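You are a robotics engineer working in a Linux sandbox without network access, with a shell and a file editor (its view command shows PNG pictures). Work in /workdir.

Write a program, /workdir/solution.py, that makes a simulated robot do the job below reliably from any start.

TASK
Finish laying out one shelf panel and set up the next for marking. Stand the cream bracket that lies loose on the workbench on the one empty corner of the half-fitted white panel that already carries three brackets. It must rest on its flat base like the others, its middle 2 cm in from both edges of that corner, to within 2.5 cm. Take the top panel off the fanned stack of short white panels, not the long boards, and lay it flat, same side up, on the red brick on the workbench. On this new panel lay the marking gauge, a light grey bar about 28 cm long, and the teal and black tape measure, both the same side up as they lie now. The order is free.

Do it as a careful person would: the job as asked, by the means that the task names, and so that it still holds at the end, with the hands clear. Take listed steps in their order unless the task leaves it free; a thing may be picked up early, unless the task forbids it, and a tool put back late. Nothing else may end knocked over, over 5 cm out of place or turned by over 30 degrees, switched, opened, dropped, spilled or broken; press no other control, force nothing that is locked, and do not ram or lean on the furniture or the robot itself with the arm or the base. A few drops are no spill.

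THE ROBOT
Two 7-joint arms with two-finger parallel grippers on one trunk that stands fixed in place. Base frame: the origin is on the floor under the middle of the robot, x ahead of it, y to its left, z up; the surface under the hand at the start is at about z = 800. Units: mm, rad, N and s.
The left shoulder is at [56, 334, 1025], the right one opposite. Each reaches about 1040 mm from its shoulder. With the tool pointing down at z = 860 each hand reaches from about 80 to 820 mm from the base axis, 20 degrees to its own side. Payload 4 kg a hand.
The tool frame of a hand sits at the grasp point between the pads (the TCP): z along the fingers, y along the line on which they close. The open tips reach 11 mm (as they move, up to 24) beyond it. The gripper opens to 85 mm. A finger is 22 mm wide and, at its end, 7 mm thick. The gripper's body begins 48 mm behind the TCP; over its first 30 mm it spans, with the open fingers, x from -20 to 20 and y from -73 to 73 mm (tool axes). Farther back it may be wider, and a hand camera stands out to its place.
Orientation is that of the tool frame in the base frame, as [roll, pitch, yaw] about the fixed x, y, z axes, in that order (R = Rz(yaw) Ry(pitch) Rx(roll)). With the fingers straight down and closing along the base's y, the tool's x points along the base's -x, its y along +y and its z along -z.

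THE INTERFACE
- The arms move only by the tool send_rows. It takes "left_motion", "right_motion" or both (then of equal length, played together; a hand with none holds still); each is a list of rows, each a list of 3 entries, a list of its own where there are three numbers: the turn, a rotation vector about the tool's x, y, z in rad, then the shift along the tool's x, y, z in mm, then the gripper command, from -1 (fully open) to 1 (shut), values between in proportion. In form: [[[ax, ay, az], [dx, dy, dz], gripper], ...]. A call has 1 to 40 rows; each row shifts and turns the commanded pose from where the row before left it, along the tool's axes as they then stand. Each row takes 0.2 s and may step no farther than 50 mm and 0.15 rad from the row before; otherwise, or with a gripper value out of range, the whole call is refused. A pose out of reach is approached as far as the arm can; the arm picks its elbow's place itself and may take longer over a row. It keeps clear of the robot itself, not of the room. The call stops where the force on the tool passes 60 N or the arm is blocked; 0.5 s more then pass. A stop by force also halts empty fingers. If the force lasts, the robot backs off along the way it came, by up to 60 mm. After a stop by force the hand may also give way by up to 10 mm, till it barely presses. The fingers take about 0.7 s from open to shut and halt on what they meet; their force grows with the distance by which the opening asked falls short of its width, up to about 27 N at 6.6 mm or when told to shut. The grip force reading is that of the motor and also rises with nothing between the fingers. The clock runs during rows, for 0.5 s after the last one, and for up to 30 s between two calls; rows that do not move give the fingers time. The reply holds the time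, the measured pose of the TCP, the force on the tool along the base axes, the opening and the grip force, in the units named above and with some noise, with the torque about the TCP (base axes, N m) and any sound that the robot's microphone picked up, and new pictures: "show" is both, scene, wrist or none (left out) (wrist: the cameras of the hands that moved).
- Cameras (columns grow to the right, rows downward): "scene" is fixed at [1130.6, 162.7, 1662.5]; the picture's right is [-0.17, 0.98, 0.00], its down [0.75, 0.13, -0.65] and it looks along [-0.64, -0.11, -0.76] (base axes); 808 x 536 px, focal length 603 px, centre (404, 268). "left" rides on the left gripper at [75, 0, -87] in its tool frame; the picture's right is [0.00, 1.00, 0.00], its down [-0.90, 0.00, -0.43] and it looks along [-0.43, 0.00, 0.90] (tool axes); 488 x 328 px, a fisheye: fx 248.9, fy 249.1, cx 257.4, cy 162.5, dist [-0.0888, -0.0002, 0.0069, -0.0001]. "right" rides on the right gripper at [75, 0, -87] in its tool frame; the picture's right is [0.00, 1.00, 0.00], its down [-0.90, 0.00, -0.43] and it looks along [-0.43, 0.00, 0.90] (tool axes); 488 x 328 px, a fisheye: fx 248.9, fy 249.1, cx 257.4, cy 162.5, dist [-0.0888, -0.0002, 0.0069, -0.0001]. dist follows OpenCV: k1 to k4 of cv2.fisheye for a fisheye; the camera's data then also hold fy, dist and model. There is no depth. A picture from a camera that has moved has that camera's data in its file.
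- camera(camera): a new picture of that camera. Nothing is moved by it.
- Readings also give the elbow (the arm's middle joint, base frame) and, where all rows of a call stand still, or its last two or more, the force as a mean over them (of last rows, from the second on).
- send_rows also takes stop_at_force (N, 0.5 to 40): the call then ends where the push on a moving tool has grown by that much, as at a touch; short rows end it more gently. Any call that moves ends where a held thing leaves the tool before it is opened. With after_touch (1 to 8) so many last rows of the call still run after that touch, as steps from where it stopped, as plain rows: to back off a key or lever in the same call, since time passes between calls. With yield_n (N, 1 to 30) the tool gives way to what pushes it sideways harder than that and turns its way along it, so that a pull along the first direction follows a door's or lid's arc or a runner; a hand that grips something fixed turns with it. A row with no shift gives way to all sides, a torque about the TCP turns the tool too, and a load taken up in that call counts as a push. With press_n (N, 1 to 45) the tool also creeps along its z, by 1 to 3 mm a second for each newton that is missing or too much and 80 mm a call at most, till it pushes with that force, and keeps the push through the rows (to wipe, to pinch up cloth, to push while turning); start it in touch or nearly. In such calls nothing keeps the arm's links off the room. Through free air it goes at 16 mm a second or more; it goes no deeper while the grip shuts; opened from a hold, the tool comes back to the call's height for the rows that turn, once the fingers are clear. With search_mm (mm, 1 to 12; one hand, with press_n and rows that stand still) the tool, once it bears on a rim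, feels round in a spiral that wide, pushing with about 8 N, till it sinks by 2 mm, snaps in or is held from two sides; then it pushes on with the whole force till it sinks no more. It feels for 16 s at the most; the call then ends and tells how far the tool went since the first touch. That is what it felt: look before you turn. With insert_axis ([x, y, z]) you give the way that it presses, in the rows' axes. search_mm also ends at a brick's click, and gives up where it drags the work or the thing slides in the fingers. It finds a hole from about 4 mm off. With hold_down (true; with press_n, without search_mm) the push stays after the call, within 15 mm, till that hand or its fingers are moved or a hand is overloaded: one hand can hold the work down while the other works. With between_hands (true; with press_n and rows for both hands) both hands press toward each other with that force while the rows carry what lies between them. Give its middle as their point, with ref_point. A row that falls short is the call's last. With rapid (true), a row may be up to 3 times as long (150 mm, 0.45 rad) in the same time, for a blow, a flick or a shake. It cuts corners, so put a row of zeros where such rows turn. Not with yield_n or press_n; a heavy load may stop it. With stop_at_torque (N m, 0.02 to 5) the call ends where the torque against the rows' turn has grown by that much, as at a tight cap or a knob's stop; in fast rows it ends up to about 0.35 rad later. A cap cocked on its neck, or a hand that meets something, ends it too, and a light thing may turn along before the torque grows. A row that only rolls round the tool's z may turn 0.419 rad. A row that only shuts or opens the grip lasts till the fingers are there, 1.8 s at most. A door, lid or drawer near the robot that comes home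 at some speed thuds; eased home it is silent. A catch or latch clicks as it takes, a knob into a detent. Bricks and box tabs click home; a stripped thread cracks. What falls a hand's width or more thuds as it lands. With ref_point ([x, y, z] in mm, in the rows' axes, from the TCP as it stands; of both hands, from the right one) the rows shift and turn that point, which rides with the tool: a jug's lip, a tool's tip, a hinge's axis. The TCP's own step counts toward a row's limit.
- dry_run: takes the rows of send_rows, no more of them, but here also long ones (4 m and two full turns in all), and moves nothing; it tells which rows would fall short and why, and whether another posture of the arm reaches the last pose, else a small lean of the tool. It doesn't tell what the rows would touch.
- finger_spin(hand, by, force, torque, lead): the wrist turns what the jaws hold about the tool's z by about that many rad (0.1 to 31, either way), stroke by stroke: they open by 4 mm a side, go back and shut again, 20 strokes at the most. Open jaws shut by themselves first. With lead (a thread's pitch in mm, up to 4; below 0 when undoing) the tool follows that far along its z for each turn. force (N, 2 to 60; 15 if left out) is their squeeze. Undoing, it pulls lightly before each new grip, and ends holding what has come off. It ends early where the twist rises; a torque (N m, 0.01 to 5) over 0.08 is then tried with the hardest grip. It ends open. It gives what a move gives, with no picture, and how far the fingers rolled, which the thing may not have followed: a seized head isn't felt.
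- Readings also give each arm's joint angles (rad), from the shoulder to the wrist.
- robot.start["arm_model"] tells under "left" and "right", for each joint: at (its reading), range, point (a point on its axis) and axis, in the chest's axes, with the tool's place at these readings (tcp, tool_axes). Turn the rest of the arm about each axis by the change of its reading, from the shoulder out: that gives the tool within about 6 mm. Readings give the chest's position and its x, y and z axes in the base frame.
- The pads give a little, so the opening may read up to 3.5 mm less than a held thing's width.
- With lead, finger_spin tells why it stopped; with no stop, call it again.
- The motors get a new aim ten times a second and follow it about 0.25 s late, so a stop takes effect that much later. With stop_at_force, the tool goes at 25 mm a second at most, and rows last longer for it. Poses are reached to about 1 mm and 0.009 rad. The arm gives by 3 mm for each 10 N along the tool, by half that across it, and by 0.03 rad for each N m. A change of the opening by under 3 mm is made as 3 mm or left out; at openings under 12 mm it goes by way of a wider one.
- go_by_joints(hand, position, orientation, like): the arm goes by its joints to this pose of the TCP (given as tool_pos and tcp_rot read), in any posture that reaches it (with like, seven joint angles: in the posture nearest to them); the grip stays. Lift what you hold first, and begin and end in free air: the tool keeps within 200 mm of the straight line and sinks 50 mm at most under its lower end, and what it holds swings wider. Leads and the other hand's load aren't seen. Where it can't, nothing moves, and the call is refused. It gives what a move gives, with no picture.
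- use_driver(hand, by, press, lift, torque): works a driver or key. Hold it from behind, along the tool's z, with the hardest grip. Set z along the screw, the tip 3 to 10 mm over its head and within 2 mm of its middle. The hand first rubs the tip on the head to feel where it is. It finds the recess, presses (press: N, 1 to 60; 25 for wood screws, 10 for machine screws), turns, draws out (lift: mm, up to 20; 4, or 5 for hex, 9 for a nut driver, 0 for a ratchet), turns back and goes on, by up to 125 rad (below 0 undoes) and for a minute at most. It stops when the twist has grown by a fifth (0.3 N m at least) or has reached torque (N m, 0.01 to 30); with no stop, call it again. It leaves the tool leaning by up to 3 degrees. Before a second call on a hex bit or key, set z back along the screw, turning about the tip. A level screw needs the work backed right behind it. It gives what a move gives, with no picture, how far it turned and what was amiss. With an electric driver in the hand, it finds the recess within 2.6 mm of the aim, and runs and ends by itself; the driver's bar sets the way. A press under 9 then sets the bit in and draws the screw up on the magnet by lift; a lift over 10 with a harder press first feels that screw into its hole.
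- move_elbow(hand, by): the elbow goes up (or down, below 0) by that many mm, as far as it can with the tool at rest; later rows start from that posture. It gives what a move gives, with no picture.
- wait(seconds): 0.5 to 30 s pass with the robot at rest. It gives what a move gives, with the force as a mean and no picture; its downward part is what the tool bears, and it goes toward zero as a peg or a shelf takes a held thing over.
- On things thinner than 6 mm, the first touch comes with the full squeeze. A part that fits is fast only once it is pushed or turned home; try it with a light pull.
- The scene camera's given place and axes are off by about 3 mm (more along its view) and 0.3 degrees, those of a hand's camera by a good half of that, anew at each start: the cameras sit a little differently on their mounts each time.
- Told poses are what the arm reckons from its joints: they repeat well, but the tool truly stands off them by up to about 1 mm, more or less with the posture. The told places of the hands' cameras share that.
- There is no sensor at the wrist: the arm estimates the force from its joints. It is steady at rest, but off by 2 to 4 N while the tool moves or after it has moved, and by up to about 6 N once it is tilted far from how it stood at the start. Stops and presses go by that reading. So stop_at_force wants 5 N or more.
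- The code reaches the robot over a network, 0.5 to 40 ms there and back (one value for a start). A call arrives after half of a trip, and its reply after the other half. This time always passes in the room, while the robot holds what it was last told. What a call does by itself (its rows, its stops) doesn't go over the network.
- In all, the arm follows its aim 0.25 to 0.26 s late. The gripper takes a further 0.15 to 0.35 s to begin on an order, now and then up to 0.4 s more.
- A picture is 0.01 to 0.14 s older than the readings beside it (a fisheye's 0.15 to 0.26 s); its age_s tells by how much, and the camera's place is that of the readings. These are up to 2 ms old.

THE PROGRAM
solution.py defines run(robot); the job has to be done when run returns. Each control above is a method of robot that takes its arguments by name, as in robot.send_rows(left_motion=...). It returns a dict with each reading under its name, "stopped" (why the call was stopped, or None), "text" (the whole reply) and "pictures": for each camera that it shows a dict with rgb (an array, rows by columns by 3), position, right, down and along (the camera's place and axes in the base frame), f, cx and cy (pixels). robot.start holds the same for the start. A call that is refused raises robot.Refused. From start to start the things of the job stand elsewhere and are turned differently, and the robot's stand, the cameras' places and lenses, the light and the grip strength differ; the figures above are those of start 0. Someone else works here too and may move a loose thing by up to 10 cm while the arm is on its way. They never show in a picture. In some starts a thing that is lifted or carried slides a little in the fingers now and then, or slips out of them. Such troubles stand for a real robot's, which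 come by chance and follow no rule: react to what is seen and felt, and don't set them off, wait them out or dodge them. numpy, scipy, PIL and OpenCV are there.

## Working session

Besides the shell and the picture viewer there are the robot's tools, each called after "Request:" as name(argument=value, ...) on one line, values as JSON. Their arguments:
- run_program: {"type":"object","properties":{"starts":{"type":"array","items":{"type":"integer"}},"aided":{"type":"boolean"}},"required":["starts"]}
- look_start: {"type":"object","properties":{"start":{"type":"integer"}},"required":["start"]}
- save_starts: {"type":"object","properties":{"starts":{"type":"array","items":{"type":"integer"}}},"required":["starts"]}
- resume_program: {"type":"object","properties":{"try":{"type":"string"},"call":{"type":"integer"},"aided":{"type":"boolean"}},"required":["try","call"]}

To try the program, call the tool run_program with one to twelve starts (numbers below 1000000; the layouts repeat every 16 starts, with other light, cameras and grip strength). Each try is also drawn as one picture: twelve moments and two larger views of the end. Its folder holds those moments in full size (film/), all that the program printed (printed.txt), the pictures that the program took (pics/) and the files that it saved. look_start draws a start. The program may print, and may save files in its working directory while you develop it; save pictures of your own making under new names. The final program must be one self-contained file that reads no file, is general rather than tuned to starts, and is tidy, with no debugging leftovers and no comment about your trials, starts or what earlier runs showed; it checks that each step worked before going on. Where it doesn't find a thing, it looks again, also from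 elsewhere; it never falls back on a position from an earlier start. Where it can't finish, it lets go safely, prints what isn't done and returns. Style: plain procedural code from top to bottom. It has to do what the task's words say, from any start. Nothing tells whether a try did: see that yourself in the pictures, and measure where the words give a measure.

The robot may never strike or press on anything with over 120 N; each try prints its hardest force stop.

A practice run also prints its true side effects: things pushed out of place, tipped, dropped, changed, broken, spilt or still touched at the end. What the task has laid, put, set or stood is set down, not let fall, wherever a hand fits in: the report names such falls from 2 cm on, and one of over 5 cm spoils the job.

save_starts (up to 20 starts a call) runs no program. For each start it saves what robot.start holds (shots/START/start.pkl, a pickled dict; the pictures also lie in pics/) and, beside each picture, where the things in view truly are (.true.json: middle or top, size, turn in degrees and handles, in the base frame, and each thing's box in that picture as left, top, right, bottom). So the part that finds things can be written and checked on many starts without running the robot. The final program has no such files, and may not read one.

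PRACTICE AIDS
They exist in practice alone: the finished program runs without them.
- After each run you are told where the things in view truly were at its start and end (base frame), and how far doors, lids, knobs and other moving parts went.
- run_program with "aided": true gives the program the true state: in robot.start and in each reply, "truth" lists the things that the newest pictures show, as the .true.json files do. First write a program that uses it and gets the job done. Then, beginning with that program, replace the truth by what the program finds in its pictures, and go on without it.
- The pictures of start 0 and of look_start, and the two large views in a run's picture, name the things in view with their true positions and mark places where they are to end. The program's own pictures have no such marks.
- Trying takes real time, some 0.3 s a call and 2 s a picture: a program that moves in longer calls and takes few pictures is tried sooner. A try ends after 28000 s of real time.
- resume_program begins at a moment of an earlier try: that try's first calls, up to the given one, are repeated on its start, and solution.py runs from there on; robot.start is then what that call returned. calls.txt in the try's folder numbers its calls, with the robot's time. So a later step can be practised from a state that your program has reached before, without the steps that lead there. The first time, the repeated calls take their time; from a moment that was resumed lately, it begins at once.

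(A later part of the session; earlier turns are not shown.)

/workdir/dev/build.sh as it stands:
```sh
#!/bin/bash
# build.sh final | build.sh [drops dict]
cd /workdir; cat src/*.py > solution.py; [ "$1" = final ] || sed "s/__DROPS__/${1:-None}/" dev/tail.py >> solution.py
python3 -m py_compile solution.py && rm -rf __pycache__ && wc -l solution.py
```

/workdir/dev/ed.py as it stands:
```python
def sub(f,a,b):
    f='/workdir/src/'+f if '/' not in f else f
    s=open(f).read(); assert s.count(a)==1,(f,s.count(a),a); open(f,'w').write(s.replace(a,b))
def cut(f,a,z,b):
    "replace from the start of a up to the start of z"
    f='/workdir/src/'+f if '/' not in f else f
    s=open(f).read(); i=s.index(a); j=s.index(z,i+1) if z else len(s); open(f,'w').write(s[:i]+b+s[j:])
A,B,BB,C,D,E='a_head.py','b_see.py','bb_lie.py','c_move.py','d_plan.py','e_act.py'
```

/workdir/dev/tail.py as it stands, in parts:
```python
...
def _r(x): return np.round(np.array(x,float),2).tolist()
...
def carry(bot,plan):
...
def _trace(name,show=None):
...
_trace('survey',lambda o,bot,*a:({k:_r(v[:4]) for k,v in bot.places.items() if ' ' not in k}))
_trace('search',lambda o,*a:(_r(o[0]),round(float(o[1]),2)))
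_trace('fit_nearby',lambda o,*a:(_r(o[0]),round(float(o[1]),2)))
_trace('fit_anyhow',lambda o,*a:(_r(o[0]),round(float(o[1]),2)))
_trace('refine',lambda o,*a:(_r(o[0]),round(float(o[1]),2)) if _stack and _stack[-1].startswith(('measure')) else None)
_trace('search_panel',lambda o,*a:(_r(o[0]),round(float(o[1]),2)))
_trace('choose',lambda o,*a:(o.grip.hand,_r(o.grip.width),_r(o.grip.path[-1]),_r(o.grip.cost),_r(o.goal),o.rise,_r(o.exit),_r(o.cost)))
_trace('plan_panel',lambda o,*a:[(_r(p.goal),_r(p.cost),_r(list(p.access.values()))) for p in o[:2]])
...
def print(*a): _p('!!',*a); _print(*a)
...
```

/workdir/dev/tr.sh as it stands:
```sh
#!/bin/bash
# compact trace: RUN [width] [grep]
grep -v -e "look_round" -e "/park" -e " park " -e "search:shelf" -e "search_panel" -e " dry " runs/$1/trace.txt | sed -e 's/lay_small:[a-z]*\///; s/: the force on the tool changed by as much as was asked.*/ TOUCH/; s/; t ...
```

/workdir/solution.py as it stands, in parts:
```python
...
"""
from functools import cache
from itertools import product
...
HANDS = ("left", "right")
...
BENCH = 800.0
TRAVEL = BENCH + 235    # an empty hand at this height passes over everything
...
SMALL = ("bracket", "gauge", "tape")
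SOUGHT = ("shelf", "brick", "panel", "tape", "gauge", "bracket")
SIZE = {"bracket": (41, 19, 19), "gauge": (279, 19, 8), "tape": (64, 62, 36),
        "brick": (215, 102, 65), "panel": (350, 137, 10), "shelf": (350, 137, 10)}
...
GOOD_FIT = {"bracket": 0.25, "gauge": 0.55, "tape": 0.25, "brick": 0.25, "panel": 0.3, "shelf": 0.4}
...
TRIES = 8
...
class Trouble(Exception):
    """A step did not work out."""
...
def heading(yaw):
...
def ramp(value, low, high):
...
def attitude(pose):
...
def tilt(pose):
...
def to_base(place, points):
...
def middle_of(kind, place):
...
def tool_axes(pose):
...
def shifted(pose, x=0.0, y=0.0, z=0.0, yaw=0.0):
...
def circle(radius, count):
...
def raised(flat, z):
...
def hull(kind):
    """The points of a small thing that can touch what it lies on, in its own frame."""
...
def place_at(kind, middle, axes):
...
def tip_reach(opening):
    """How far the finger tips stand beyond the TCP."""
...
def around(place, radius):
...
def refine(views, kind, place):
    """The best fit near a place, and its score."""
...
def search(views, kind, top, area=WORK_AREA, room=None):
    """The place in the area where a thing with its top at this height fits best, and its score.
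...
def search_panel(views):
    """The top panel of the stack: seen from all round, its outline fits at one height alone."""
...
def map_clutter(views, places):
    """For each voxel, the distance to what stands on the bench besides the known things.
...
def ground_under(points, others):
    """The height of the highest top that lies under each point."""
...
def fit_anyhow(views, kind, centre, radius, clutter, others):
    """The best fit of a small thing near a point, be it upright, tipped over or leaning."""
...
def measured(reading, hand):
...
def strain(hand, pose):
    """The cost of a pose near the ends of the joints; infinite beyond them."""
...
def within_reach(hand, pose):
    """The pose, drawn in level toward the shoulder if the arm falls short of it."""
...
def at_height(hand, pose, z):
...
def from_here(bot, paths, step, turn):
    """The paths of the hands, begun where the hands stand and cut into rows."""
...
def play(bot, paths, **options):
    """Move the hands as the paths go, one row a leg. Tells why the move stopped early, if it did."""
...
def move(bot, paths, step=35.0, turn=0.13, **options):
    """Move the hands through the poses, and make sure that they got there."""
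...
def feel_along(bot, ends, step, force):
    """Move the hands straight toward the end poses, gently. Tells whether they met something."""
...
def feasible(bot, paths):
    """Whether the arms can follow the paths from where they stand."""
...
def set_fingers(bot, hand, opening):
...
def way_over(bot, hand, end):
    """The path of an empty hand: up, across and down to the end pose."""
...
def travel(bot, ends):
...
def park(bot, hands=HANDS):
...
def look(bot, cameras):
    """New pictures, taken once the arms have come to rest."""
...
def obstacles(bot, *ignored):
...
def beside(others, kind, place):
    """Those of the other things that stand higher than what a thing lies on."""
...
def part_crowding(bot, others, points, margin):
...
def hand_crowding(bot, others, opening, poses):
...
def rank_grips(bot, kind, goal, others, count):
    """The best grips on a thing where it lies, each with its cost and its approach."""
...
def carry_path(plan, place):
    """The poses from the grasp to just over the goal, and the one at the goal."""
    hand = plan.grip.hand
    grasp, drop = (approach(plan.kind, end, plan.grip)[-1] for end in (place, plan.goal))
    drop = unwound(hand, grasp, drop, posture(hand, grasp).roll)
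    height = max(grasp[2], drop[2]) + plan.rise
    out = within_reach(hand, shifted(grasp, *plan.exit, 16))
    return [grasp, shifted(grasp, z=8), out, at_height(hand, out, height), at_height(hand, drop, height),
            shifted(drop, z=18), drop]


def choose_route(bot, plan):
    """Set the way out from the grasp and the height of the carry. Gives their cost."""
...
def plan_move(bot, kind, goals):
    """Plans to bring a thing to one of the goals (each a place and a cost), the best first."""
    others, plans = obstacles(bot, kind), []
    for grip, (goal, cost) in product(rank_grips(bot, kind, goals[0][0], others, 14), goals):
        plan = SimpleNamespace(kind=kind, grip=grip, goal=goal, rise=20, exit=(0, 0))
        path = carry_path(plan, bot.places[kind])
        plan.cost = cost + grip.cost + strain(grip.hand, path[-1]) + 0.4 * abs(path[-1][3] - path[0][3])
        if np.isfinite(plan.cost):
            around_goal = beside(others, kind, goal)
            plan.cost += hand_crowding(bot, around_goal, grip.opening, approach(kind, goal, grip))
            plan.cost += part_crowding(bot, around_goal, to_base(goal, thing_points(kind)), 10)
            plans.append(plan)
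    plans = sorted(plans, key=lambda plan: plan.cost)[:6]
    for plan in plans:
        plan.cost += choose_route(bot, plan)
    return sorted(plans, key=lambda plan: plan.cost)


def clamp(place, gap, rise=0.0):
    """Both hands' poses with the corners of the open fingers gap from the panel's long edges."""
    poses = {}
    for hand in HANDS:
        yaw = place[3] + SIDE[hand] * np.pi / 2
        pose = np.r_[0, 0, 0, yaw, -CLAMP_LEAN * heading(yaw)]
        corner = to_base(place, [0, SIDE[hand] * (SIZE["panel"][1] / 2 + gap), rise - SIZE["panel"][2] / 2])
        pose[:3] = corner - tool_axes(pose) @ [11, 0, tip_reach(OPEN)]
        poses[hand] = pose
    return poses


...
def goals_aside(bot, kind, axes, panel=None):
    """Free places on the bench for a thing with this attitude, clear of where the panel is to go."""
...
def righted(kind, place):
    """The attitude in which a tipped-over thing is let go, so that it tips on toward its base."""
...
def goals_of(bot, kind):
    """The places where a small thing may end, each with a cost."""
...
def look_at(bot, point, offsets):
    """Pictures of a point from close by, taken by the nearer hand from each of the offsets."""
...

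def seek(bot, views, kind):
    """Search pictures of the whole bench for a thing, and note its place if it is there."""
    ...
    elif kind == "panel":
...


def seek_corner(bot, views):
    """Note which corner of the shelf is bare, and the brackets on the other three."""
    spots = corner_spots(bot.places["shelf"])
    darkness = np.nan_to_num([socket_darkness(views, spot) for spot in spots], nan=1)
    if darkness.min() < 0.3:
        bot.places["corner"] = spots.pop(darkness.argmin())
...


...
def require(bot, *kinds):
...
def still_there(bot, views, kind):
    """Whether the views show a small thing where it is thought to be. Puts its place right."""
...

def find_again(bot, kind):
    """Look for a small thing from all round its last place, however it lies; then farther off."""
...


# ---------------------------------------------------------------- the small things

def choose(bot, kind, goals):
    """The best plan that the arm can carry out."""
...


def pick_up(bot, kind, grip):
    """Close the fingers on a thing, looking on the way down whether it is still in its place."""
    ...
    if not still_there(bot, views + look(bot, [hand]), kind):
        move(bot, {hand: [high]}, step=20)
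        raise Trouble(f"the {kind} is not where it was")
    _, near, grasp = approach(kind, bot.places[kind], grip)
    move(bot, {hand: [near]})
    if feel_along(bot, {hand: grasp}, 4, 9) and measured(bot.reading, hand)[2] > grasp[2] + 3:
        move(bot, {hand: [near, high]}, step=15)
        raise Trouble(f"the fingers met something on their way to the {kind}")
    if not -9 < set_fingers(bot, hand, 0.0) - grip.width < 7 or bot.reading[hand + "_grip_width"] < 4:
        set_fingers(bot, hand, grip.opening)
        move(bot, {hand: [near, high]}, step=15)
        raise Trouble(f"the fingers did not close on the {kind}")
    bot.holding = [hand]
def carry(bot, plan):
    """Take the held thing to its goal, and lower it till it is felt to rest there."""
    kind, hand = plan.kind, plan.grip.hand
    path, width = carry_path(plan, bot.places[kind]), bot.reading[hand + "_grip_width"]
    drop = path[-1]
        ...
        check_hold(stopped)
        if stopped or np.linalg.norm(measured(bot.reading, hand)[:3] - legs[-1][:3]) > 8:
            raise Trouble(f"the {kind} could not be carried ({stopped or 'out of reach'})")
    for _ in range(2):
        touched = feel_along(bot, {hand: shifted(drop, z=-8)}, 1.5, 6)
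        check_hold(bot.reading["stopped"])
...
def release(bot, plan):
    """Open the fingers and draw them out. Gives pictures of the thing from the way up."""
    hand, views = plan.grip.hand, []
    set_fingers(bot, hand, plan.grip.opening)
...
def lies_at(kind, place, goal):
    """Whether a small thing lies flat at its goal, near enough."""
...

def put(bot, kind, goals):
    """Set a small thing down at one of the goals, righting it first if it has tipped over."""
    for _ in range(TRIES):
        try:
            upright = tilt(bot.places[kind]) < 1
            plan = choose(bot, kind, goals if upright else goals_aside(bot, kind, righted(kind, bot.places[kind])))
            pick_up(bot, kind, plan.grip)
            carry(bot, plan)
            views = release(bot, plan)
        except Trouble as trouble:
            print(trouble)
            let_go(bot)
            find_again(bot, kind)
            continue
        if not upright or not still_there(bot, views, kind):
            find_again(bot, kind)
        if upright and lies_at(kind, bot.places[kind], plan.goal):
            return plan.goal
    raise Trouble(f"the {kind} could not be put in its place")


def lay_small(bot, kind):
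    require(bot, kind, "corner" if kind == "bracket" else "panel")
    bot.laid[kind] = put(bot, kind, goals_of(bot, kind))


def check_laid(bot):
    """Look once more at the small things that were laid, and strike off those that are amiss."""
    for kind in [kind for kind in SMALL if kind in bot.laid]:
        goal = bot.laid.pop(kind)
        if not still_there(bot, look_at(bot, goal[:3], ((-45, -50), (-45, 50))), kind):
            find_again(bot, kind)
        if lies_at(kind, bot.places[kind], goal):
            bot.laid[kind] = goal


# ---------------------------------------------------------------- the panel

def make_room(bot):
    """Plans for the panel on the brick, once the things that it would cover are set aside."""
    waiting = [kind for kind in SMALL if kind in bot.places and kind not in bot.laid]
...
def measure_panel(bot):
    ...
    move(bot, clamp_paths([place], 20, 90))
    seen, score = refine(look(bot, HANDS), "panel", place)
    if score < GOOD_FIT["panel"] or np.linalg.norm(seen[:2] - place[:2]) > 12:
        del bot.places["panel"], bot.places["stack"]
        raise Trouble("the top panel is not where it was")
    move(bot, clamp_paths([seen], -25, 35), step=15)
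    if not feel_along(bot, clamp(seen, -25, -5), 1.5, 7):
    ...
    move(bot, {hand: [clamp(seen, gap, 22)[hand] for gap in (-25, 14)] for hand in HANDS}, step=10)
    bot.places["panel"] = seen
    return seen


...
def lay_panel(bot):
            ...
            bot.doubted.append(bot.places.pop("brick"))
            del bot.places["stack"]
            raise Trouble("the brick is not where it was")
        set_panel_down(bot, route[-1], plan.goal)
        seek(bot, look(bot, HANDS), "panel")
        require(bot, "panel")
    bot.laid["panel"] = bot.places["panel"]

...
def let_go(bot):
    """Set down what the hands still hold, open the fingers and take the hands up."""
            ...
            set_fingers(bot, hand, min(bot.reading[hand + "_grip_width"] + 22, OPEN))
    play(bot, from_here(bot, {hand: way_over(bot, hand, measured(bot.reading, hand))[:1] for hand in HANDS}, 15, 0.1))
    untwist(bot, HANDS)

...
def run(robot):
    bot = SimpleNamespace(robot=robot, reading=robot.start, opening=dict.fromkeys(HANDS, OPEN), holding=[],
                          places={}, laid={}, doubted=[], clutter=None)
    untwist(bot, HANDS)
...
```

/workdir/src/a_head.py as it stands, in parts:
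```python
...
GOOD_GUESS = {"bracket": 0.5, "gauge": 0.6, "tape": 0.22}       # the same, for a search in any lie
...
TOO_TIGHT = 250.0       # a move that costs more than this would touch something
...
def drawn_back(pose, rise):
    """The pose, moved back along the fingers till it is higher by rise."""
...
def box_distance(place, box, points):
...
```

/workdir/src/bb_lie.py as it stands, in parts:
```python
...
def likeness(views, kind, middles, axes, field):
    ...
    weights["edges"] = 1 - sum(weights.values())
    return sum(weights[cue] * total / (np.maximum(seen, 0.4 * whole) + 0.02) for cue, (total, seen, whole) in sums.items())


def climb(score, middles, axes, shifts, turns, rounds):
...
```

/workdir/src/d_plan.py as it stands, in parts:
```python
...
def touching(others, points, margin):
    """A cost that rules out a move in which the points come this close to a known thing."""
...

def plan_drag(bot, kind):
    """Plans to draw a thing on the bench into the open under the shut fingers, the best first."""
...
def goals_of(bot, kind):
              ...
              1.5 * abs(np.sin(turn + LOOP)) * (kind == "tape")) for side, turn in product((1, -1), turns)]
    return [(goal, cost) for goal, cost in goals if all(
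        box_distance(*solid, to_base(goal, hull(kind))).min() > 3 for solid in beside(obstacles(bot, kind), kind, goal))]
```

```bash
cd /workdir && cat > /tmp/e.py <<'EOF'
exec(open('/workdir/dev/ed.py').read())
sub(D,'''        plan = SimpleNamespace(kind=kind, grip=grip, goal=goal, rise=20, exit=(0, 0))
''','''        plan = SimpleNamespace(kind=kind, hand=grip.hand, grip=grip, goal=goal, rise=20, exit=(0, 0))
''')
sub(D,'''        plan.cost += choose_route(bot, plan)
''','''        plan.cost += choose_route(bot, plan)
        plan.path = plan.grip.path + carry_path(plan, bot.places[kind])[1:]
''')
sub(D,'''    others, plans = obstacles(bot, kind), []
    for grip, (goal, cost) in product(rank_grips(bot, kind, goals[0][0], others, 14), goals):
''','''    others, plans = obstacles(bot, kind), []
    for grip, (goal, cost) in product(rank_grips(bot, kind, goals[0][0], others, 14) if goals else (), goals):
''')
sub(D,'''    hand = plan.grip.hand
    grasp, drop =''','''    hand = plan.hand
    grasp, drop =''')
cut(D,'def plan_drag(','def clamp(place','''def way_out(bot, kind):
    """The shift along the bench that brings a thing into the open, if there is one."""
    place, others = bot.places[kind], obstacles(bot, kind)
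    body = to_base(place, hull(kind))
    column = np.vstack([body, raised(body[:, :2], BENCH + 70)])

    def hindrance(shift):
        way = body + np.linspace(0.2, 1, 5)[:, None, None] * shift
        return (part_crowding(bot, beside(others, kind, place), way, 5) + np.linalg.norm(shift) / 50
                + 3 * part_crowding(bot, others, column + shift, 90) + 50 * ramp(way[-1, :, 0].min(), 330, 290))

    shift = min(raised(np.vstack([[0, 0], circle(50, 16), circle(90, 16), circle(130, 16)]), 0), key=hindrance)
    return shift if shift.any() and body[:, 2].min() < BENCH + 6 else None


def plan_drag(bot, kind):
    """Plans to draw a hemmed-in thing out under the shut fingers, the best first."""
    place, others, shift = bot.places[kind], obstacles(bot, kind), way_out(bot, kind)
    if shift is None:
        return []
    body, plans = to_base(place, hull(kind)), []
    for along, hand, yaw, lean in product((0, 55, -55, 110, -110) if kind == "gauge" else (0,), HANDS,
                                          np.arange(12) * np.pi / 6, (0, 0.3, -0.3, 0.55, -0.55, 0.8)):
        spot = to_base(place, [along, 0, -SIZE[kind][2] / 2])
        spot[2] = body[np.linalg.norm(body - spot, axis=1) < 45, 2].max()
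        pose = np.r_[0, 0, 0, yaw, -lean * heading(yaw)]
        pose[:3] = spot - tool_axes(pose) @ [-11 * np.sign(lean), 0, tip_reach(0)]
        path = [within_reach(hand, drawn_back(pose, 125)), drawn_back(pose, 60), shifted(pose, z=12), pose,
                shifted(pose, *shift / 2), shifted(pose, *shift)]
        cost = strain(hand, pose) + strain(hand, path[-1]) + 4 * abs(lean) + (along / 45) ** 2
        if np.isfinite(cost):
            plans.append(SimpleNamespace(kind=kind, hand=hand, path=path, shift=shift,
                                         cost=cost + hand_crowding(bot, others, 0, path)))
    return sorted((plan for plan in plans if plan.cost < TOO_TIGHT), key=lambda plan: plan.cost)[:6]


''')
cut(E,'def seek(bot','def seek_corner','''def seek_panel(bot, views):
    """Note where the panel lies: on the brick, if the hands have been at it, or else on the stack."""
    if bot.stack_top and "brick" in bot.places:
        brick = bot.places["brick"]
        place, score = search(views, "panel", brick[2] + SIZE["panel"][2], around(brick, 70))
        if score > GOOD_FIT["panel"]:
            bot.places["panel"] = place
            return
    place, score = search_panel(views)
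    if score > GOOD_FIT["panel"]:
        bot.places.update(panel=place, stack=shifted(place, z=-SIZE["panel"][2]))


def seek(bot, views, kind):
    """Search pictures of the whole bench for a thing, and note its place if it is there."""
    if kind == "panel":
        seek_panel(bot, views)
        return
    room = partial(clearance, map_clutter(views, bot.places), obstacles(bot)) if kind == "bracket" else None
    place, score = search(views, kind, BENCH + SIZE[kind][2], room=room)
    if score > GOOD_FIT[kind]:
        bot.places[kind] = place


''')
sub(A,'from functools import cache','from functools import cache, partial')
sub(E,'''            seek_corner(bot, views)
        if all(kind in bot.places for kind in (*SOUGHT, "corner")):
            break
    bot.clutter = map_clutter(views, bot.places)
''','''            seek_corner(bot, views)
        bot.clutter = map_clutter(views, bot.places)
        if all(kind in bot.places for kind in (*SOUGHT, "corner")):
            break
''')
cut(E,'def find_again(','# ---------------------------------------------------------------- the small things','''def board_stays(bot, views, kind):
    """Whether the views show the shelf or the panel in its place. If not, the place is forgotten."""
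    last = bot.places.pop(kind)
    place, score = refine(views, kind, last)
    if score > GOOD_FIT["panel"] and np.linalg.norm(place[:2] - last[:2]) < 15:
        bot.places[kind] = place
    return kind in bot.places


def find_again(bot, kind):
    """Look for a small thing from all round its last place, however it lies; then farther off."""
    middle = last = middle_of(kind, bot.places.pop(kind))
    for radius in (140, 30):
        centre = np.r_[middle[:2], ground_under(middle, obstacles(bot))]
        views = look_at(bot, centre, ((-90, -80), (0, -80), (0, 80), (-90, 80)))
        place, score = fit_anyhow(views, kind, centre, radius, bot.clutter, obstacles(bot))
        middle, axes = middle_of(kind, place), attitude(place)
        if np.linalg.norm((middle - centre)[:2]) < 45 or score < GOOD_GUESS[kind] / 2:
            break
    if kind == "gauge" and tilt(place) > 1 and axes[:2, 2] @ (middle - last)[:2] < 0:
        # Its faces look alike; what tumbles onto its side turns its top the way that it went.
        place = place_at(kind, middle, axes * [-1, 1, -1])
    if score > GOOD_GUESS[kind]:
        bot.places[kind] = place
    require(bot, kind)


''')
cut(E,'def choose(','def pick_up(','''def choose(bot, plans):
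    """The first of the plans that the arm can carry out, if any."""
    for plan in plans:
        park(bot, [other for other in HANDS if other != plan.hand])
        way = way_over(bot, plan.hand, plan.path[0])
        winding = way[-1][3] - plan.path[0][3]
        if feasible(bot, {plan.hand: way + [shifted(pose, yaw=winding) for pose in plan.path[1:]]}):
            return plan
    return None


def drag_out(bot, plan):
    """Press the shut fingers lightly on a thing's top, and draw it along the bench."""
    hand, (high, halfway, over, on) = plan.hand, plan.path[:4]
    bot.opening[hand] = 0.0
    travel(bot, {hand: high})
    move(bot, {hand: [halfway, over]}, step=15, stop_at_force=12)
    feel_along(bot, {hand: shifted(on, z=-10)}, 1.5, 7)
    pressing = shifted(measured(bot.reading, hand), z=-3)
    if abs(pressing[2] + 3 - on[2]) > 5.5:
        raise Trouble(f"the fingers did not land on the {plan.kind}")
    bot.places[plan.kind] = shifted(bot.places[plan.kind], *0.7 * plan.shift)
    move(bot, {hand: [pressing, shifted(pressing, *plan.shift)]}, step=5, stop_at_force=25)


''')
sub(E,'''    if feel_along(bot, {hand: grasp}, 4, 9) and measured(bot.reading, hand)[2] > grasp[2] + 3:
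        move(bot, {hand: [near, high]}, step=15)
        raise''','''    feel_along(bot, {hand: grasp}, 4, 9)
    if measured(bot.reading, hand)[2] > grasp[2] + 3.5:
        raise''')
sub(E,'''        move(bot, {hand: [high]}, step=20)
        raise''','''        raise''')
sub(E,'''        set_fingers(bot, hand, grip.opening)
        move(bot, {hand: [near, high]}, step=15)
''','''        set_fingers(bot, hand, grip.opening)
''')
sub(E,'''    kind, hand = plan.kind, plan.grip.hand
''','''    kind, hand = plan.kind, plan.hand
''')
sub(E,'''legs[-1][:3]) > 8:''','''legs[-1][:3]) > 15:''')
sub(E,'shifted(drop, z=-8)','shifted(drop, z=-14)')
sub(E,'hand, views = plan.grip.hand, []','hand, views = plan.hand, []')
cut(E,'def put(','# ---------------------------------------------------------------- the panel','''def put(bot, kind, goals):
    """Set a small thing down at one of the goals; first free it or right it, if it needs that."""
    misses = 0
    for _ in range(TRIES):
        upright = tilt(bot.places[kind]) < 1
        ends = goals if upright else goals_aside(bot, kind, righted(kind, bot.places[kind]))
        plan = choose(bot, plan_move(bot, kind, ends))
        drag = choose(bot, plan_drag(bot, kind)) if plan is None or misses == 2 else None
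        if plan is None and drag is None:
            raise Trouble(f"there is no way to move the {kind}")
        misses = 0 if drag else misses + 1
        try:
            if drag:
                drag_out(bot, drag)
            else:
                pick_up(bot, kind, plan.grip)
                misses = 0
                carry(bot, plan)
                views = release(bot, plan)
                if upright and still_there(bot, views, kind) and lies_at(kind, bot.places[kind], plan.goal):
                    return plan.goal
        except Trouble as trouble:
            print(trouble)
        let_go(bot)
        find_again(bot, kind)
        if upright and plan and lies_at(kind, bot.places[kind], plan.goal):
            return plan.goal
    raise Trouble(f"the {kind} could not be put in its place")


def lay_small(bot, kind):
    require(bot, kind, "corner" if kind == "bracket" else "panel")
    bot.laid[kind] = put(bot, kind, goals_of(bot, kind))


def check_laid(bot):
    """Look once more at what was laid and at what it lies on, and strike off what is amiss."""
    for kind in [kind for kind in SMALL if kind in bot.laid]:
        goal, board = bot.laid.pop(kind), "shelf" if kind == "bracket" else "panel"
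        views = look_at(bot, goal[:3], ((-45, -50), (-45, 50)))
        if not still_there(bot, views, kind):
            find_again(bot, kind)
        if board not in bot.places or not board_stays(bot, views, board):
            print(f"the {board} is not where it was")
            bot.laid.pop(board, None)
            if board == "shelf":
                del bot.places["corner"]
        elif lies_at(kind, bot.places[kind], goal):
            bot.laid[kind] = goal


''')
sub(E,'''    seen, score = refine(look(bot, HANDS), "panel", place)
    if score < GOOD_FIT["panel"] or np.linalg.norm(seen[:2] - place[:2]) > 12:
        del bot.places["panel"], bot.places["stack"]
        raise Trouble("the top panel is not where it was")
''','''    if not board_stays(bot, look(bot, HANDS), "panel"):
        raise Trouble("the top panel is not where it was")
    seen = bot.places["panel"]
''')
sub(E,'''    bot.places["panel"] = seen
    return seen
''','''    if seen[2] < bot.stack_top - 5:
        raise Trouble("the top panel is no longer on the stack")
    bot.stack_top = seen[2]
    return seen
''')
sub(E,'''            del bot.places["stack"]
''','')
sub(E,'''        seek(bot, look(bot, HANDS), "panel")
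        require(bot, "panel")
''','''        bot.places["panel"] = plan.goal
        if not board_stays(bot, look(bot, HANDS), "panel"):
            raise Trouble("the panel does not lie where it was set down")
''')
sub(E,'''    play(bot, from_here(bot, {hand: way_over(bot, hand, measured(bot.reading, hand))[:1] for hand in HANDS}, 15, 0.1))
''','''    paths = {}
    for hand in HANDS:
        pose = measured(bot.reading, hand)
        back = within_reach(hand, drawn_back(pose, np.clip(TRAVEL - pose[2], 0, 110)))
        paths[hand] = [back, at_height(hand, back, max(back[2], TRAVEL))]
    play(bot, from_here(bot, paths, 15, 0.1))
''')
sub(E,'places={}, laid={}, doubted=[], clutter=None)','places={}, laid={}, doubted=[], clutter=None, stack_top=0.0)')
T='/workdir/dev/tail.py'
sub(T,"""_trace('choose',lambda o,*a:(o.grip.hand,_r(o.grip.width),_r(o.grip.path[-1]),_r(o.grip.cost),_r(o.goal),o.rise,_r(o.exit),_r(o.cost)))""",
"""_trace('choose',lambda o,*a:'none' if o is None else ('DRAG',o.hand,_r(o.path[3]),_r(o.shift),_r(o.cost)) if hasattr(o,'shift') else (o.hand,_r(o.grip.width),_r(o.grip.path[-1]),_r(o.grip.cost),_r(o.goal),o.rise,_r(o.exit),_r(o.cost)))
_trace('board_stays')
_trace('drag_out')""")
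sub(T,"startswith(('measure'))","startswith(('board'))")
sub(T,"_trace('search',","_search=search\n_trace('search',")
EOF
python3 /tmp/e.py && dev/build.sh "dict(bracket=2,gauge=2,tape=2,seed=0)" && awk 'length>120 {print FILENAME": "FNR}' src/*.py; python3 -m pyflakes solution.py 2>&1 | head
```

```text
1614 solution.py
src/bb_lie.py: 92
src/d_plan.py: 301
python3.13: No module named pyflakes
```

```bash
cd /workdir && cat > /tmp/e.py <<'EOF'
exec(open('/workdir/dev/ed.py').read())
sub(E,'''    move(bot, {hand: [pressing, shifted(pressing, *plan.shift)]}, step=5, stop_at_force=25)
''','''    end = shifted(pressing, *plan.shift)
    move(bot, {hand: [pressing, end, shifted(end, z=15)]}, step=5, stop_at_force=25)
''')
sub(BB,'''    return sum(weights[cue] * total / (np.maximum(seen, 0.4 * whole) + 0.02) for cue, (total, seen, whole) in sums.items())
''','''    return sum(weights[cue] * total / (np.maximum(seen, 0.4 * whole) + 0.02)
               for cue, (total, seen, whole) in sums.items())
''')
sub(D,'''    return [(goal, cost) for goal, cost in goals if all(
        box_distance(*solid, to_base(goal, hull(kind))).min() > 3 for solid in beside(obstacles(bot, kind), kind, goal))]
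''','''    return [(goal, cost) for goal, cost in goals
            if not touching(beside(obstacles(bot, kind), kind, goal), to_base(goal, hull(kind)), 3)]
''')
EOF
python3 /tmp/e.py && dev/build.sh "dict(bracket=2,gauge=2,tape=2,seed=0)"
```

```text
1616 solution.py
```

Request:
run_program(starts=[12,14], aided=true)

```text
start 12: the program ran to its end; ended at 1123 s after 701 calls; force stops 0; side effects: spare bracket tipped; picture: runs/017_start12/film.png
truly, at the start (base frame, mm): shelf bracket middle [448.0, -95.0, 809.0], turned -144.0 degrees; front corner of the half-fitted panel's bare end top [388.0, -243.0, 810.0], turned 0.0 degrees; shelf panel middle [470.0, 306.0, 885.0], turned -24.0 degrees; brick middle [386.0, 34.0, 832.0], turned 173.0 degrees; marking gauge strip middle [710.0, -70.0, 804.0], turned 0.0 degrees; tape measure middle [617.0, 3.0, 818.0], turned 90.0 degrees; shelf panel middle [468.0, 300.0, 875.0], turned -24.0 degrees; shelf panel middle [471.0, 312.0, 865.0], turned -22.0 degrees; shelf panel middle [469.0, 311.0, 855.0], turned -20.0 degrees; shelf panel middle [470.0, 312.0, 845.0], turned -18.0 degrees; shelf panel middle [471.0, 313.0, 835.0], turned -16.0 degrees; shelf panel middle [466.0, 311.0, 825.0], turned -13.0 degrees; shelf panel middle [459.0, 306.0, 815.0], turned -12.0 degrees; shelf panel middle [453.0, 303.0, 805.0], turned -10.0 degrees; shelf bracket middle [390.0, -157.0, 819.0], turned -90.0 degrees; crumpled paper wipe middle [435.0, 457.0, 812.0], its own corners [[419.0, 505.0, 808.0], [402.0, 400.0, 805.0], [475.0, 411.0, 813.0], [450.0, 518.0, 815.0]], 67% lying open
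truly, at the end (base frame, mm): shelf bracket middle [360.0, -43.0, 809.0], turned 33.0 degrees; front corner of the half-fitted panel's bare end top [388.0, -244.0, 810.0], turned 0.0 degrees; shelf panel middle [390.0, 36.0, 870.0], turned -54.0 degrees; brick middle [386.0, 34.0, 832.0], turned 173.0 degrees; marking gauge strip middle [279.0, -31.0, 804.0], turned -43.0 degrees; tape measure middle [375.0, 23.0, 893.0], turned 84.0 degrees; shelf panel middle [468.0, 300.0, 875.0], turned -24.0 degrees; shelf panel middle [471.0, 312.0, 865.0], turned -22.0 degrees; shelf panel middle [469.0, 311.0, 855.0], turned -20.0 degrees; long drawer board middle [626.0, -404.0, 885.0], turned -6.0 degrees; shelf panel middle [470.0, 312.0, 845.0], turned -18.0 degrees; long drawer board middle [626.0, -402.0, 875.0], turned -6.0 degrees; crumpled paper wipe middle [435.0, 457.0, 812.0], its own corners [[419.0, 505.0, 808.0], [402.0, 400.0, 805.0], [475.0, 411.0, 813.0], [450.0, 518.0, 815.0]], 67% lying open; shelf panel middle [471.0, 313.0, 835.0], turned -16.0 degrees; long drawer board middle [628.0, -403.0, 865.0], turned -6.0 degrees; shelf panel middle [466.0, 311.0, 825.0], turned -13.0 degrees
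truly, parts that move: tape hook slides from 0 (shut) to 400 (open) mm: -0 at the start, -0 to -0 on the way, -0 at the end; pincers handle turns from 0 (shut) to 30 (open) degrees: -0 at the start, -0 to -0 on the way, -0 at the end; spray button slides from 0 (shut) to 4 (open) mm: -0 at the start, -0 to -0 on the way, -0 at the end; tape lock slides from 0 (shut) to 7 (open) mm: 0 at the start, 0 to 0 on the way, 0 at the end; charge gauge key slides from 0 (shut) to 2 (open) mm: -0 at the start, -0 to -0 on the way, -0 at the end; battery release button slides from 0 (shut) to 4 (open) mm: -0 at the start, -0 to -0 on the way, -0 at the end; blower trigger slides from 0 (shut) to 7 (open) mm: -0 at the start, -0 to -0 on the way, -0 at the end
the bracket slipped out of the fingers
the fingers did not close on the bracket
there is no way to move the bracket
the gauge slipped out of the fingers
the gauge slipped out of the fingers
the tape slipped out of the fingers
the tape slipped out of the fingers
the gauge was not found
the fingers did not land on the bracket
the fingers did not land on the bracket
the bracket is not where it was
there is no way to move the bracket
the gauge was not found
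there is no way to move the bracket
the gauge was not found
Not done: the bracket, the gauge.

start 14: the program ran to its end; ended at 667 s after 347 calls; force stops 0; side effects: none; picture: runs/017_start14/film.png
truly, at the start (base frame, mm): shelf bracket middle [281.0, -276.0, 809.0], turned -47.0 degrees; front corner of the half-fitted panel's bare end top [338.0, -293.0, 810.0], turned 0.0 degrees; shelf panel middle [420.0, 256.0, 885.0], turned -24.0 degrees; brick middle [430.0, -44.0, 832.0], turned -99.0 degrees; marking gauge strip middle [735.0, -177.0, 804.0], turned 102.0 degrees; tape measure middle [626.0, -36.0, 818.0], turned -13.0 degrees; shelf panel middle [418.0, 250.0, 875.0], turned -24.0 degrees; shelf bracket middle [340.0, -207.0, 819.0], turned -90.0 degrees; shelf panel middle [421.0, 262.0, 865.0], turned -22.0 degrees; half-fitted shelf panel middle [500.0, -250.0, 805.0], turned 0.0 degrees; shelf panel middle [419.0, 261.0, 855.0], turned -20.0 degrees; shelf panel middle [420.0, 262.0, 845.0], turned -18.0 degrees; wrist loop middle [561.0, -67.0, 803.0]; shelf panel middle [421.0, 263.0, 835.0], turned -16.0 degrees; shelf panel middle [416.0, 261.0, 825.0], turned -13.0 degrees; shelf panel middle [409.0, 256.0, 815.0], turned -12.0 degrees
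truly, at the end (base frame, mm): front corner of the half-fitted panel's bare end top [338.0, -293.0, 810.0], turned 0.0 degrees; shelf panel middle [436.0, -45.0, 870.0], turned -67.0 degrees; brick middle [430.0, -44.0, 832.0], turned -99.0 degrees; marking gauge strip middle [523.0, -41.0, 804.0], turned 97.0 degrees; tape measure middle [454.0, -39.0, 893.0], turned -93.0 degrees; long drawer board middle [576.0, -454.0, 885.0], turned -6.0 degrees; long drawer board middle [576.0, -452.0, 875.0], turned -6.0 degrees; long drawer board middle [578.0, -453.0, 865.0], turned -6.0 degrees; long drawer board middle [577.0, -449.0, 855.0], turned -6.0 degrees; profile offcut middle [553.0, 473.0, 843.0], turned -72.0 degrees; long drawer board middle [580.0, -451.0, 845.0], turned -6.0 degrees; long drawer board middle [580.0, -446.0, 835.0], turned -6.0 degrees; crumpled paper wipe middle [385.0, 407.0, 812.0], its own corners [[369.0, 455.0, 808.0], [352.0, 350.0, 805.0], [425.0, 361.0, 813.0], [400.0, 468.0, 815.0]], 67% lying open; shelf panel middle [421.0, 262.0, 865.0], turned -22.0 degrees; steel pincers middle [393.0, 442.0, 805.0], turned -155.0 degrees; shelf panel middle [418.0, 250.0, 875.0], turned -25.0 degrees
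truly, parts that move: spray button slides from 0 (shut) to 4 (open) mm: -0 at the start, -0 to -0 on the way, -0 at the end; pincers handle turns from 0 (shut) to 30 (open) degrees: -0 at the start, -0 to -0 on the way, -0 at the end; battery release button slides from 0 (shut) to 4 (open) mm: -0 at the start, -0 to -0 on the way, -0 at the end; tape lock slides from 0 (shut) to 7 (open) mm: 0 at the start, 0 to 0 on the way, 0 at the end; tape hook slides from 0 (shut) to 400 (open) mm: -0 at the start, -0 to -0 on the way, -0 at the end; charge gauge key slides from 0 (shut) to 2 (open) mm: -0 at the start, -0 to -0 on the way, -0 at the end; blower trigger slides from 0 (shut) to 7 (open) mm: -0 at the start, -0 to -0 on the way, -0 at the end
the bracket slipped out of the fingers
the bracket slipped out of the fingers
the right hand did not get where it was sent (out of reach)
the right hand did not get where it was sent (out of reach)
the left hand did not get where it was sent (out of reach)
the right hand did not get where it was sent (out of reach)
the left hand did not get where it was sent (out of reach)
the gauge is not where it was
the gauge slipped out of the fingers
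there is no way to move the gauge
the tape slipped out of the fingers
the tape slipped out of the fingers
the tape slipped out of the fingers
Not done: the bracket, the gauge.
```

```bash
cd /workdir && dev/tr.sh 017_start12 190 '\*\|!!\|drag\|DROP' | grep -v "search:\|fit_nearby" | head -70
```

```text
  * survey {'shelf': [551.65,-196.37,810,0],'brick': [389.36,35.6,865,3.01],'panel': [471.58,306.51,890,2.72],'stack': [471.58,306.51,880,2.72],'tape': [617.09,4.44,836,1.58],'gauge': [710.7
  * choose ('left',19,[443.49,-97.94,828.53,0.64,0.24,0.18],3.32,[394.82,-243.43,829,4.72,0,0],50,[0,0],8.46) 0.0s
51 t79 T[390,-157,819] y-90 tl0 carry  l [428.8,-136.5,887.9] F[-1.1,0.5,-1.4] w0 DROP: the held thing left the tool 
!! the bracket slipped out of the fingers
  * fit_anyhow:bracket ([445.73,-40.14,809.5,-1.07,-1.38,-0.75],0.57) 4.4s
  * fit_anyhow:bracket ([430.97,-40.03,808.44,-2.13,0.9,-1.41],0.52) 2.4s
  * choose none 0.0s
  * choose ('DRAG','right',[436.08,-51.32,849.2,1.57,0,0.55],[-83.15,-34.44,0],3.39) 0.0s
82 t135.7 T[390,-157,819] y-90 tl0 drag_out  r [436.2,-127.7,974.6] F[1.8,-1.5,-0.4] w0  
83 t141.7 T[441,-46,809] y36 tl90 drag_out  r [435.8,-51.6,860.4] F[2.5,-1.6,-0.8] w0  
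84 t145.3 T[441,-46,809] y36 tl90 drag_out/feel  r [436.5,-51,845.2] F[2.7,-0.7,0.3] w0 stopped in row 15 (right) TOUCH
85 t150.4 T[361,-80,809] y33 tl90 drag_out  r [352.4,-85.9,855.7] F[3.5,-1.2,-0.2] w0  
  * fit_anyhow:bracket ([366.44,-76.21,809.5,2.27,-1.2,-1.01],0.58) 4.7s
  * choose ('left',16,[367.91,-74.98,838.5,-2.44,-0.29,-0.24],11.53,[368.03,-74.87,820.62,2.27,-0.17,-0.14],20,[0,0],20) 0.0s
!! the fingers did not close on the bracket
  * fit_anyhow:bracket ([358.9,-70.46,809.5,-0.86,-1.19,-1.03],0.57) 4.8s
  * choose none 0.0s
  * choose none 0.0s
!! there is no way to move the bracket
  * plan_panel [([389.36,35.6,875,-0.94,0,0],1.7,[0,0,0]),([380.55,47.74,875,-0.94,0,0],2.27,[0,0,0])] 1.2s
  * refine:panel ([468.05,304.61,890,-0.43,0,0],0.54) 0.0s
  * panel_route 35 0.1s
  * brick_stays True 0.1s
  * refine:panel ([389.33,34.65,875,-0.96,0,0],0.64) 0.0s
  * choose ('right',19,[707.32,-67.63,826.54,-3.14,0.15,0],1.07,[419.92,57.2,883,-0.96,0,0],20,[-21.21,-21.21],4.85) 0.0s
164 t315.8 T[687,-62,806] y0 tl164 carry  r [687.7,-90.4,921.8] F[-1.3,-1.6,-0.2] w0 DROP: the held thing left the tool 
!! the gauge slipped out of the fingers
  * fit_anyhow:gauge ([685.94,-60.45,808,0,-0,-0],0.88) 5.8s
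  * choose ('right',19,[685.94,-60.45,825.17,-3.14,-0,-0],0.03,[419.92,57.2,883,-0.96,0,0],20,[-0,-30],3.22) 0.0s
191 t370 T[536,59,809] y-64 tl90 carry  r [451.2,40.2,919.1] F[0,1.2,0.2] w0 DROP: the held thing left the tool 
!! the gauge slipped out of the fingers
  * fit_anyhow:gauge ([541.91,61.67,809.5,2.03,-1.41,-0.7],0.84) 5.6s
  * fit_anyhow:gauge ([542.09,62.63,809.5,2.03,-1.41,-0.7],0.82) 3.5s
  * choose ('right',8,[548.59,43.52,836.03,2.03,-0.04,-0.02],10.14,[693.07,90.53,812.42,2.82,-0.28,-0.83],65,[-0,-30],27.77) 0.0s
  * fit_anyhow:gauge ([696.64,80.93,808,-0.32,-0,0],0.83) 5.9s
  * choose ('left',19,[696.64,80.93,825.17,2.82,-0,0],1.48,[419.92,57.2,883,-0.96,0,0],20,[0,0],2.62) 0.0s
  * choose ('left',62,[616.19,4.43,827,1.58,0.1,0],0.39,[370.92,22.57,911,1.66,0,0],35,[0,0],1.99) 0.0s
288 t547.8 T[466,22,893] y100 tl0 carry  l [423.4,17.8,937.1] F[-1,0.1,0.2] w0 DROP: the held thing left the tool 
!! the tape slipped out of the fingers
  * fit_anyhow:tape ([467.68,23.07,911,1.69,-0,-0],0.51) 6.2s
  * choose ('left',62,[467.8,22.06,899.73,1.69,-0.02,0.15],0.45,[370.92,22.57,911,1.66,0,0],35,[0,0],5.73) 0.0s
315 t595.7 T[405,27,893] y100 tl0 carry  l [387.5,20.3,936] F[-1.3,-0.8,2.3] w0 DROP: the held thing left the tool 
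!! the tape slipped out of the fingers
  * fit_anyhow:tape ([418.37,29.47,911,1.69,-0,-0],0.51) 6.4s
  * choose ('right',62,[417.47,29.36,902,-1.46,0.1,0.01],0.39,[370.92,22.57,911,1.66,0,0],35,[0,0],5.84) 0.0s
  * fit_anyhow:gauge ([425.66,90.39,883,2.19,-0,0],0.57) 6.5s
  * survey {'shelf': [551.65,-196.37,810,0],'brick': [389.36,35.6,865,3.01],'stack': [471.58,306.51,880,2.72],'corner': [394.82,-243.43,829,1.57],'bracket': [358.9,-70.46,809.5,-0.86],'panel
!! the gauge was not found
  * choose none 0.0s
  * choose ('DRAG','left',[350.05,-79.58,845.49,1.05,0.28,0.48],[-0,-90,0],67.47) 0.0s
450 t776.4 T[390,-157,819] y-90 tl0 drag_out  l [311.1,-145.3,971.4] F[-2.1,-0.1,0.1] w0  
451 t782.4 T[390,-157,819] y-90 tl0 drag_out  l [350.1,-79.5,857] F[-1.9,-0.5,0.1] w0  
452 t785.9 T[390,-157,819] y-90 tl0 drag_out/feel  l [350,-81,835.7] F[-2.6,0.1,1] w0  
!! the fingers did not land on the bracket
  * fit_anyhow:bracket ([368.45,-119.36,810.94,-0.23,-1.11,-1.16],0.65) 4.5s
  * fit_anyhow:bracket ([355.92,-108.38,807.99,-1.27,-1.25,-1.12],0.65) 2.6s
  * choose none 0.0s
  * choose ('DRAG','left',[346.02,-113.03,848.65,2.62,-0.26,0.15],[-0,-50,0],29.88) 0.0s
483 t852.3 T[390,-157,819] y-90 tl0 drag_out  l [383.2,-133.7,974.1] F[-1.6,-0.5,-0.1] w0  
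484 t857.7 T[390,-157,819] y-90 tl0 drag_out  l [345.6,-112.1,860.7] F[0.3,-0.8,-0.2] w0  
485 t861.6 T[391,-157,819] y-90 tl0 drag_out/feel  l [347,-113.2,842.3] F[-0.6,0.4,0.7] w0 stopped in row 15 (left) TOUCH
!! the fingers did not land on the bracket
  * fit_anyhow:bracket ([423.08,-13.91,891.93,2.42,-0.27,-1.18],0.59) 5.0s
  * fit_anyhow:bracket ([430.19,-42.97,892.31,-1.12,0.55,1.63],0.55) 2.5s
  * choose ('left',19,[388.26,-48,929.32,1.34,0.88,0.27],21.5,[627.1,-19.52,823.76,-1.91,0.33,0.17],35,[0,0],46.18) 0.0s
!! the bracket is not where it was
  * fit_anyhow:bracket ([429.72,-43.05,889.93,-1,0.56,1.66],0.55) 5.1s
  * choose none 0.0s
  * choose none 0.0s
!! there is no way to move the bracket
```

```bash
cd /workdir && dev/tr.sh 017_start14 190 '\*\|!!\|drag\|DROP' | grep -v "search:\|fit_nearby" | head -70
```

```text
  * survey {'shelf': [501.18,-247.5,810,0.01],'brick': [434.91,-43.59,865,1.41],'panel': [420.53,255.91,890,2.71],'stack': [420.53,255.91,880,2.71],'tape': [627.29,-34.26,836,6.07],'gauge': 
  * choose ('left',19,[272.95,-267.03,828.33,2.29,0.4,-0.45],5.5,[344.56,-295.25,829,1.58,0,0],20,[0,60],15.05) 0.0s
49 t77.8 T[279,-217,809] y-28 tl0 carry  l [273.4,-208.9,858.1] F[0.2,-1.7,-0.5] w0 DROP: the held thing left the tool 
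!! the bracket slipped out of the fingers
  * fit_anyhow:bracket ([277.02,-217.08,819,2.65,-0,-0],0.73) 4.6s
  * choose ('left',19,[268.85,-212.66,828.73,-0.5,0.4,-0.21],1.35,[344.56,-295.25,829,1.58,0,0],140,[0,0],22.11) 0.0s
78 t142 T[340,-207,819] y-90 tl0 carry  l [290.8,-234.4,978.7] F[0.5,-0.2,0.2] w0 DROP: the held thing left the tool 
!! the bracket slipped out of the fingers
  * fit_anyhow:bracket ([285.06,-220.38,809.5,-2.27,1.2,-1.01],0.64) 4.5s
  * choose ('right',16,[281.4,-217.31,834.16,-0.7,0.4,-0.34],5.63,[533.47,-119.05,820.62,-2.27,0.17,-0.14],95,[0,0],17.8) 0.0s
!! the right hand did not get where it was sent (out of reach)
  * plan_panel [([434.91,-43.59,875,-1.15,0,0],1.47,[0,0]),([438.03,-58.26,875,-1.36,0,0],1.74,[0,0])] 1.3s
!! the right hand did not get where it was sent (out of reach)
!! the left hand did not get where it was sent (out of reach)
  * plan_panel [([434.91,-43.59,875,-1.15,0,0],1.47,[0,0]),([438.03,-58.26,875,-1.36,0,0],1.74,[0,0])] 1.3s
!! the right hand did not get where it was sent (out of reach)
!! the left hand did not get where it was sent (out of reach)
  * plan_panel [([434.91,-43.59,875,-1.15,0,0],1.47,[0,0]),([438.03,-58.26,875,-1.36,0,0],1.74,[0,0])] 1.2s
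  * refine:panel ([416.77,255.58,890,-0.43,0,0],0.54) 0.0s
  * panel_route 25 0.1s
  * brick_stays True 0.1s
  * refine:panel ([434.9,-46.19,875,-1.17,0,0],0.68) 0.0s
  * choose ('right',19,[739.85,-197.53,826.54,1.77,-0.03,0.15],1.69,[469,-29.24,883,1.97,0,0],20,[0,0],2.57) 0.0s
!! the gauge is not where it was
  * fit_anyhow:gauge ([810.77,-182.18,808,1.75,-0,-0],0.7) 5.9s
  * fit_anyhow:gauge ([810.79,-184.63,808,1.74,-0,0],0.7) 3.0s
  * choose ('right',19,[809.85,-209.09,829.46,1.76,0.17,0.18],14.89,[469,-29.24,883,1.97,0,0],20,[-60,0],18.68) 0.0s
195 t354.8 T[557,-83,810] y107 tl2 carry  r [535.5,-88.9,924.3] F[1.8,0.3,-0.6] w0 DROP: the held thing left the tool 
!! the gauge slipped out of the fingers
  * fit_anyhow:gauge ([555.29,-80.45,814.89,-1.28,0.01,-0.04],0.75) 6.2s
  * choose none 0.0s
  * choose ('DRAG','left',[542.53,-26.25,840.35,0.52,-0.48,-0.27],[0,50,0],4.11) 0.0s
212 t399.8 T[557,-83,810] y107 tl2 drag_out  l [566,27.1,966.2] F[0.2,0.2,-0.2] w0  
213 t405.7 T[557,-83,810] y107 tl2 drag_out  l [542.7,-25.7,853.1] F[1.6,0.7,0.1] w0  
214 t409.2 T[558,-83,810] y107 tl2 drag_out/feel  l [543.2,-25.8,837.4] F[-0.5,0.6,1.7] w0 stopped in row 15 (left) TOUCH
215 t412.6 T[557,-34,807] y107 tl1 drag_out  l [542.8,23.6,849] F[0.8,-1,-1.5] w0  
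  * fit_anyhow:gauge ([556.24,-33.96,808,-1.28,0,-0],0.87) 5.7s
  * choose none 0.0s
  * choose none 0.0s
!! there is no way to move the gauge
  * choose ('left',62,[627.29,-34.26,823.29,2.92,-0,-0],0,[413.7,-52.51,911,4.59,0,0],20,[0,0],6.06) 0.0s
245 t483 T[575,-61,819] y-62 tl3 carry  l [572,-41.5,919] F[0.2,-0.4,-0.7] w0 DROP: the held thing left the tool 
!! the tape slipped out of the fingers
  * fit_anyhow:tape ([574.78,-60.67,837.24,-1.1,-0.13,0.11],0.72) 5.9s
  * choose ('right',62,[576.1,-58.02,832.54,2.05,-0.27,-0.05],8.38,[454.25,-35.45,911,4.59,0,0],20,[60,0],17.1) 0.0s
!! the tape slipped out of the fingers
  * fit_anyhow:tape ([589.07,-61.15,836,-1.09,-0,-0],0.63) 6.3s
  * choose ('right',62,[593.92,-63.9,832.86,-1.12,-0.31,0.18],7.44,[454.25,-35.45,911,4.59,0,0],20,[30,0],14.67) 0.0s
298 t591 T[463,-36,893] y-92 tl0 carry  r [472.4,-42.7,936.6] F[-1.8,-1.7,16.3] w0 DROP: the held thing left the tool 
!! the tape slipped out of the fingers
  * fit_anyhow:tape ([473.87,-37.54,911,-1.52,-0,-0],0.66) 6.6s
  * choose ('left',62,[473.87,-37.54,898.29,-1.52,-0,-0],0,[454.25,-35.45,911,4.59,0,0],20,[0,0],2.01) 0.0s
  * refine:panel ([434.31,-41.51,875,-1.16,0,0],0.58) 0.0s
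!! Not done: the bracket,the gauge.
```

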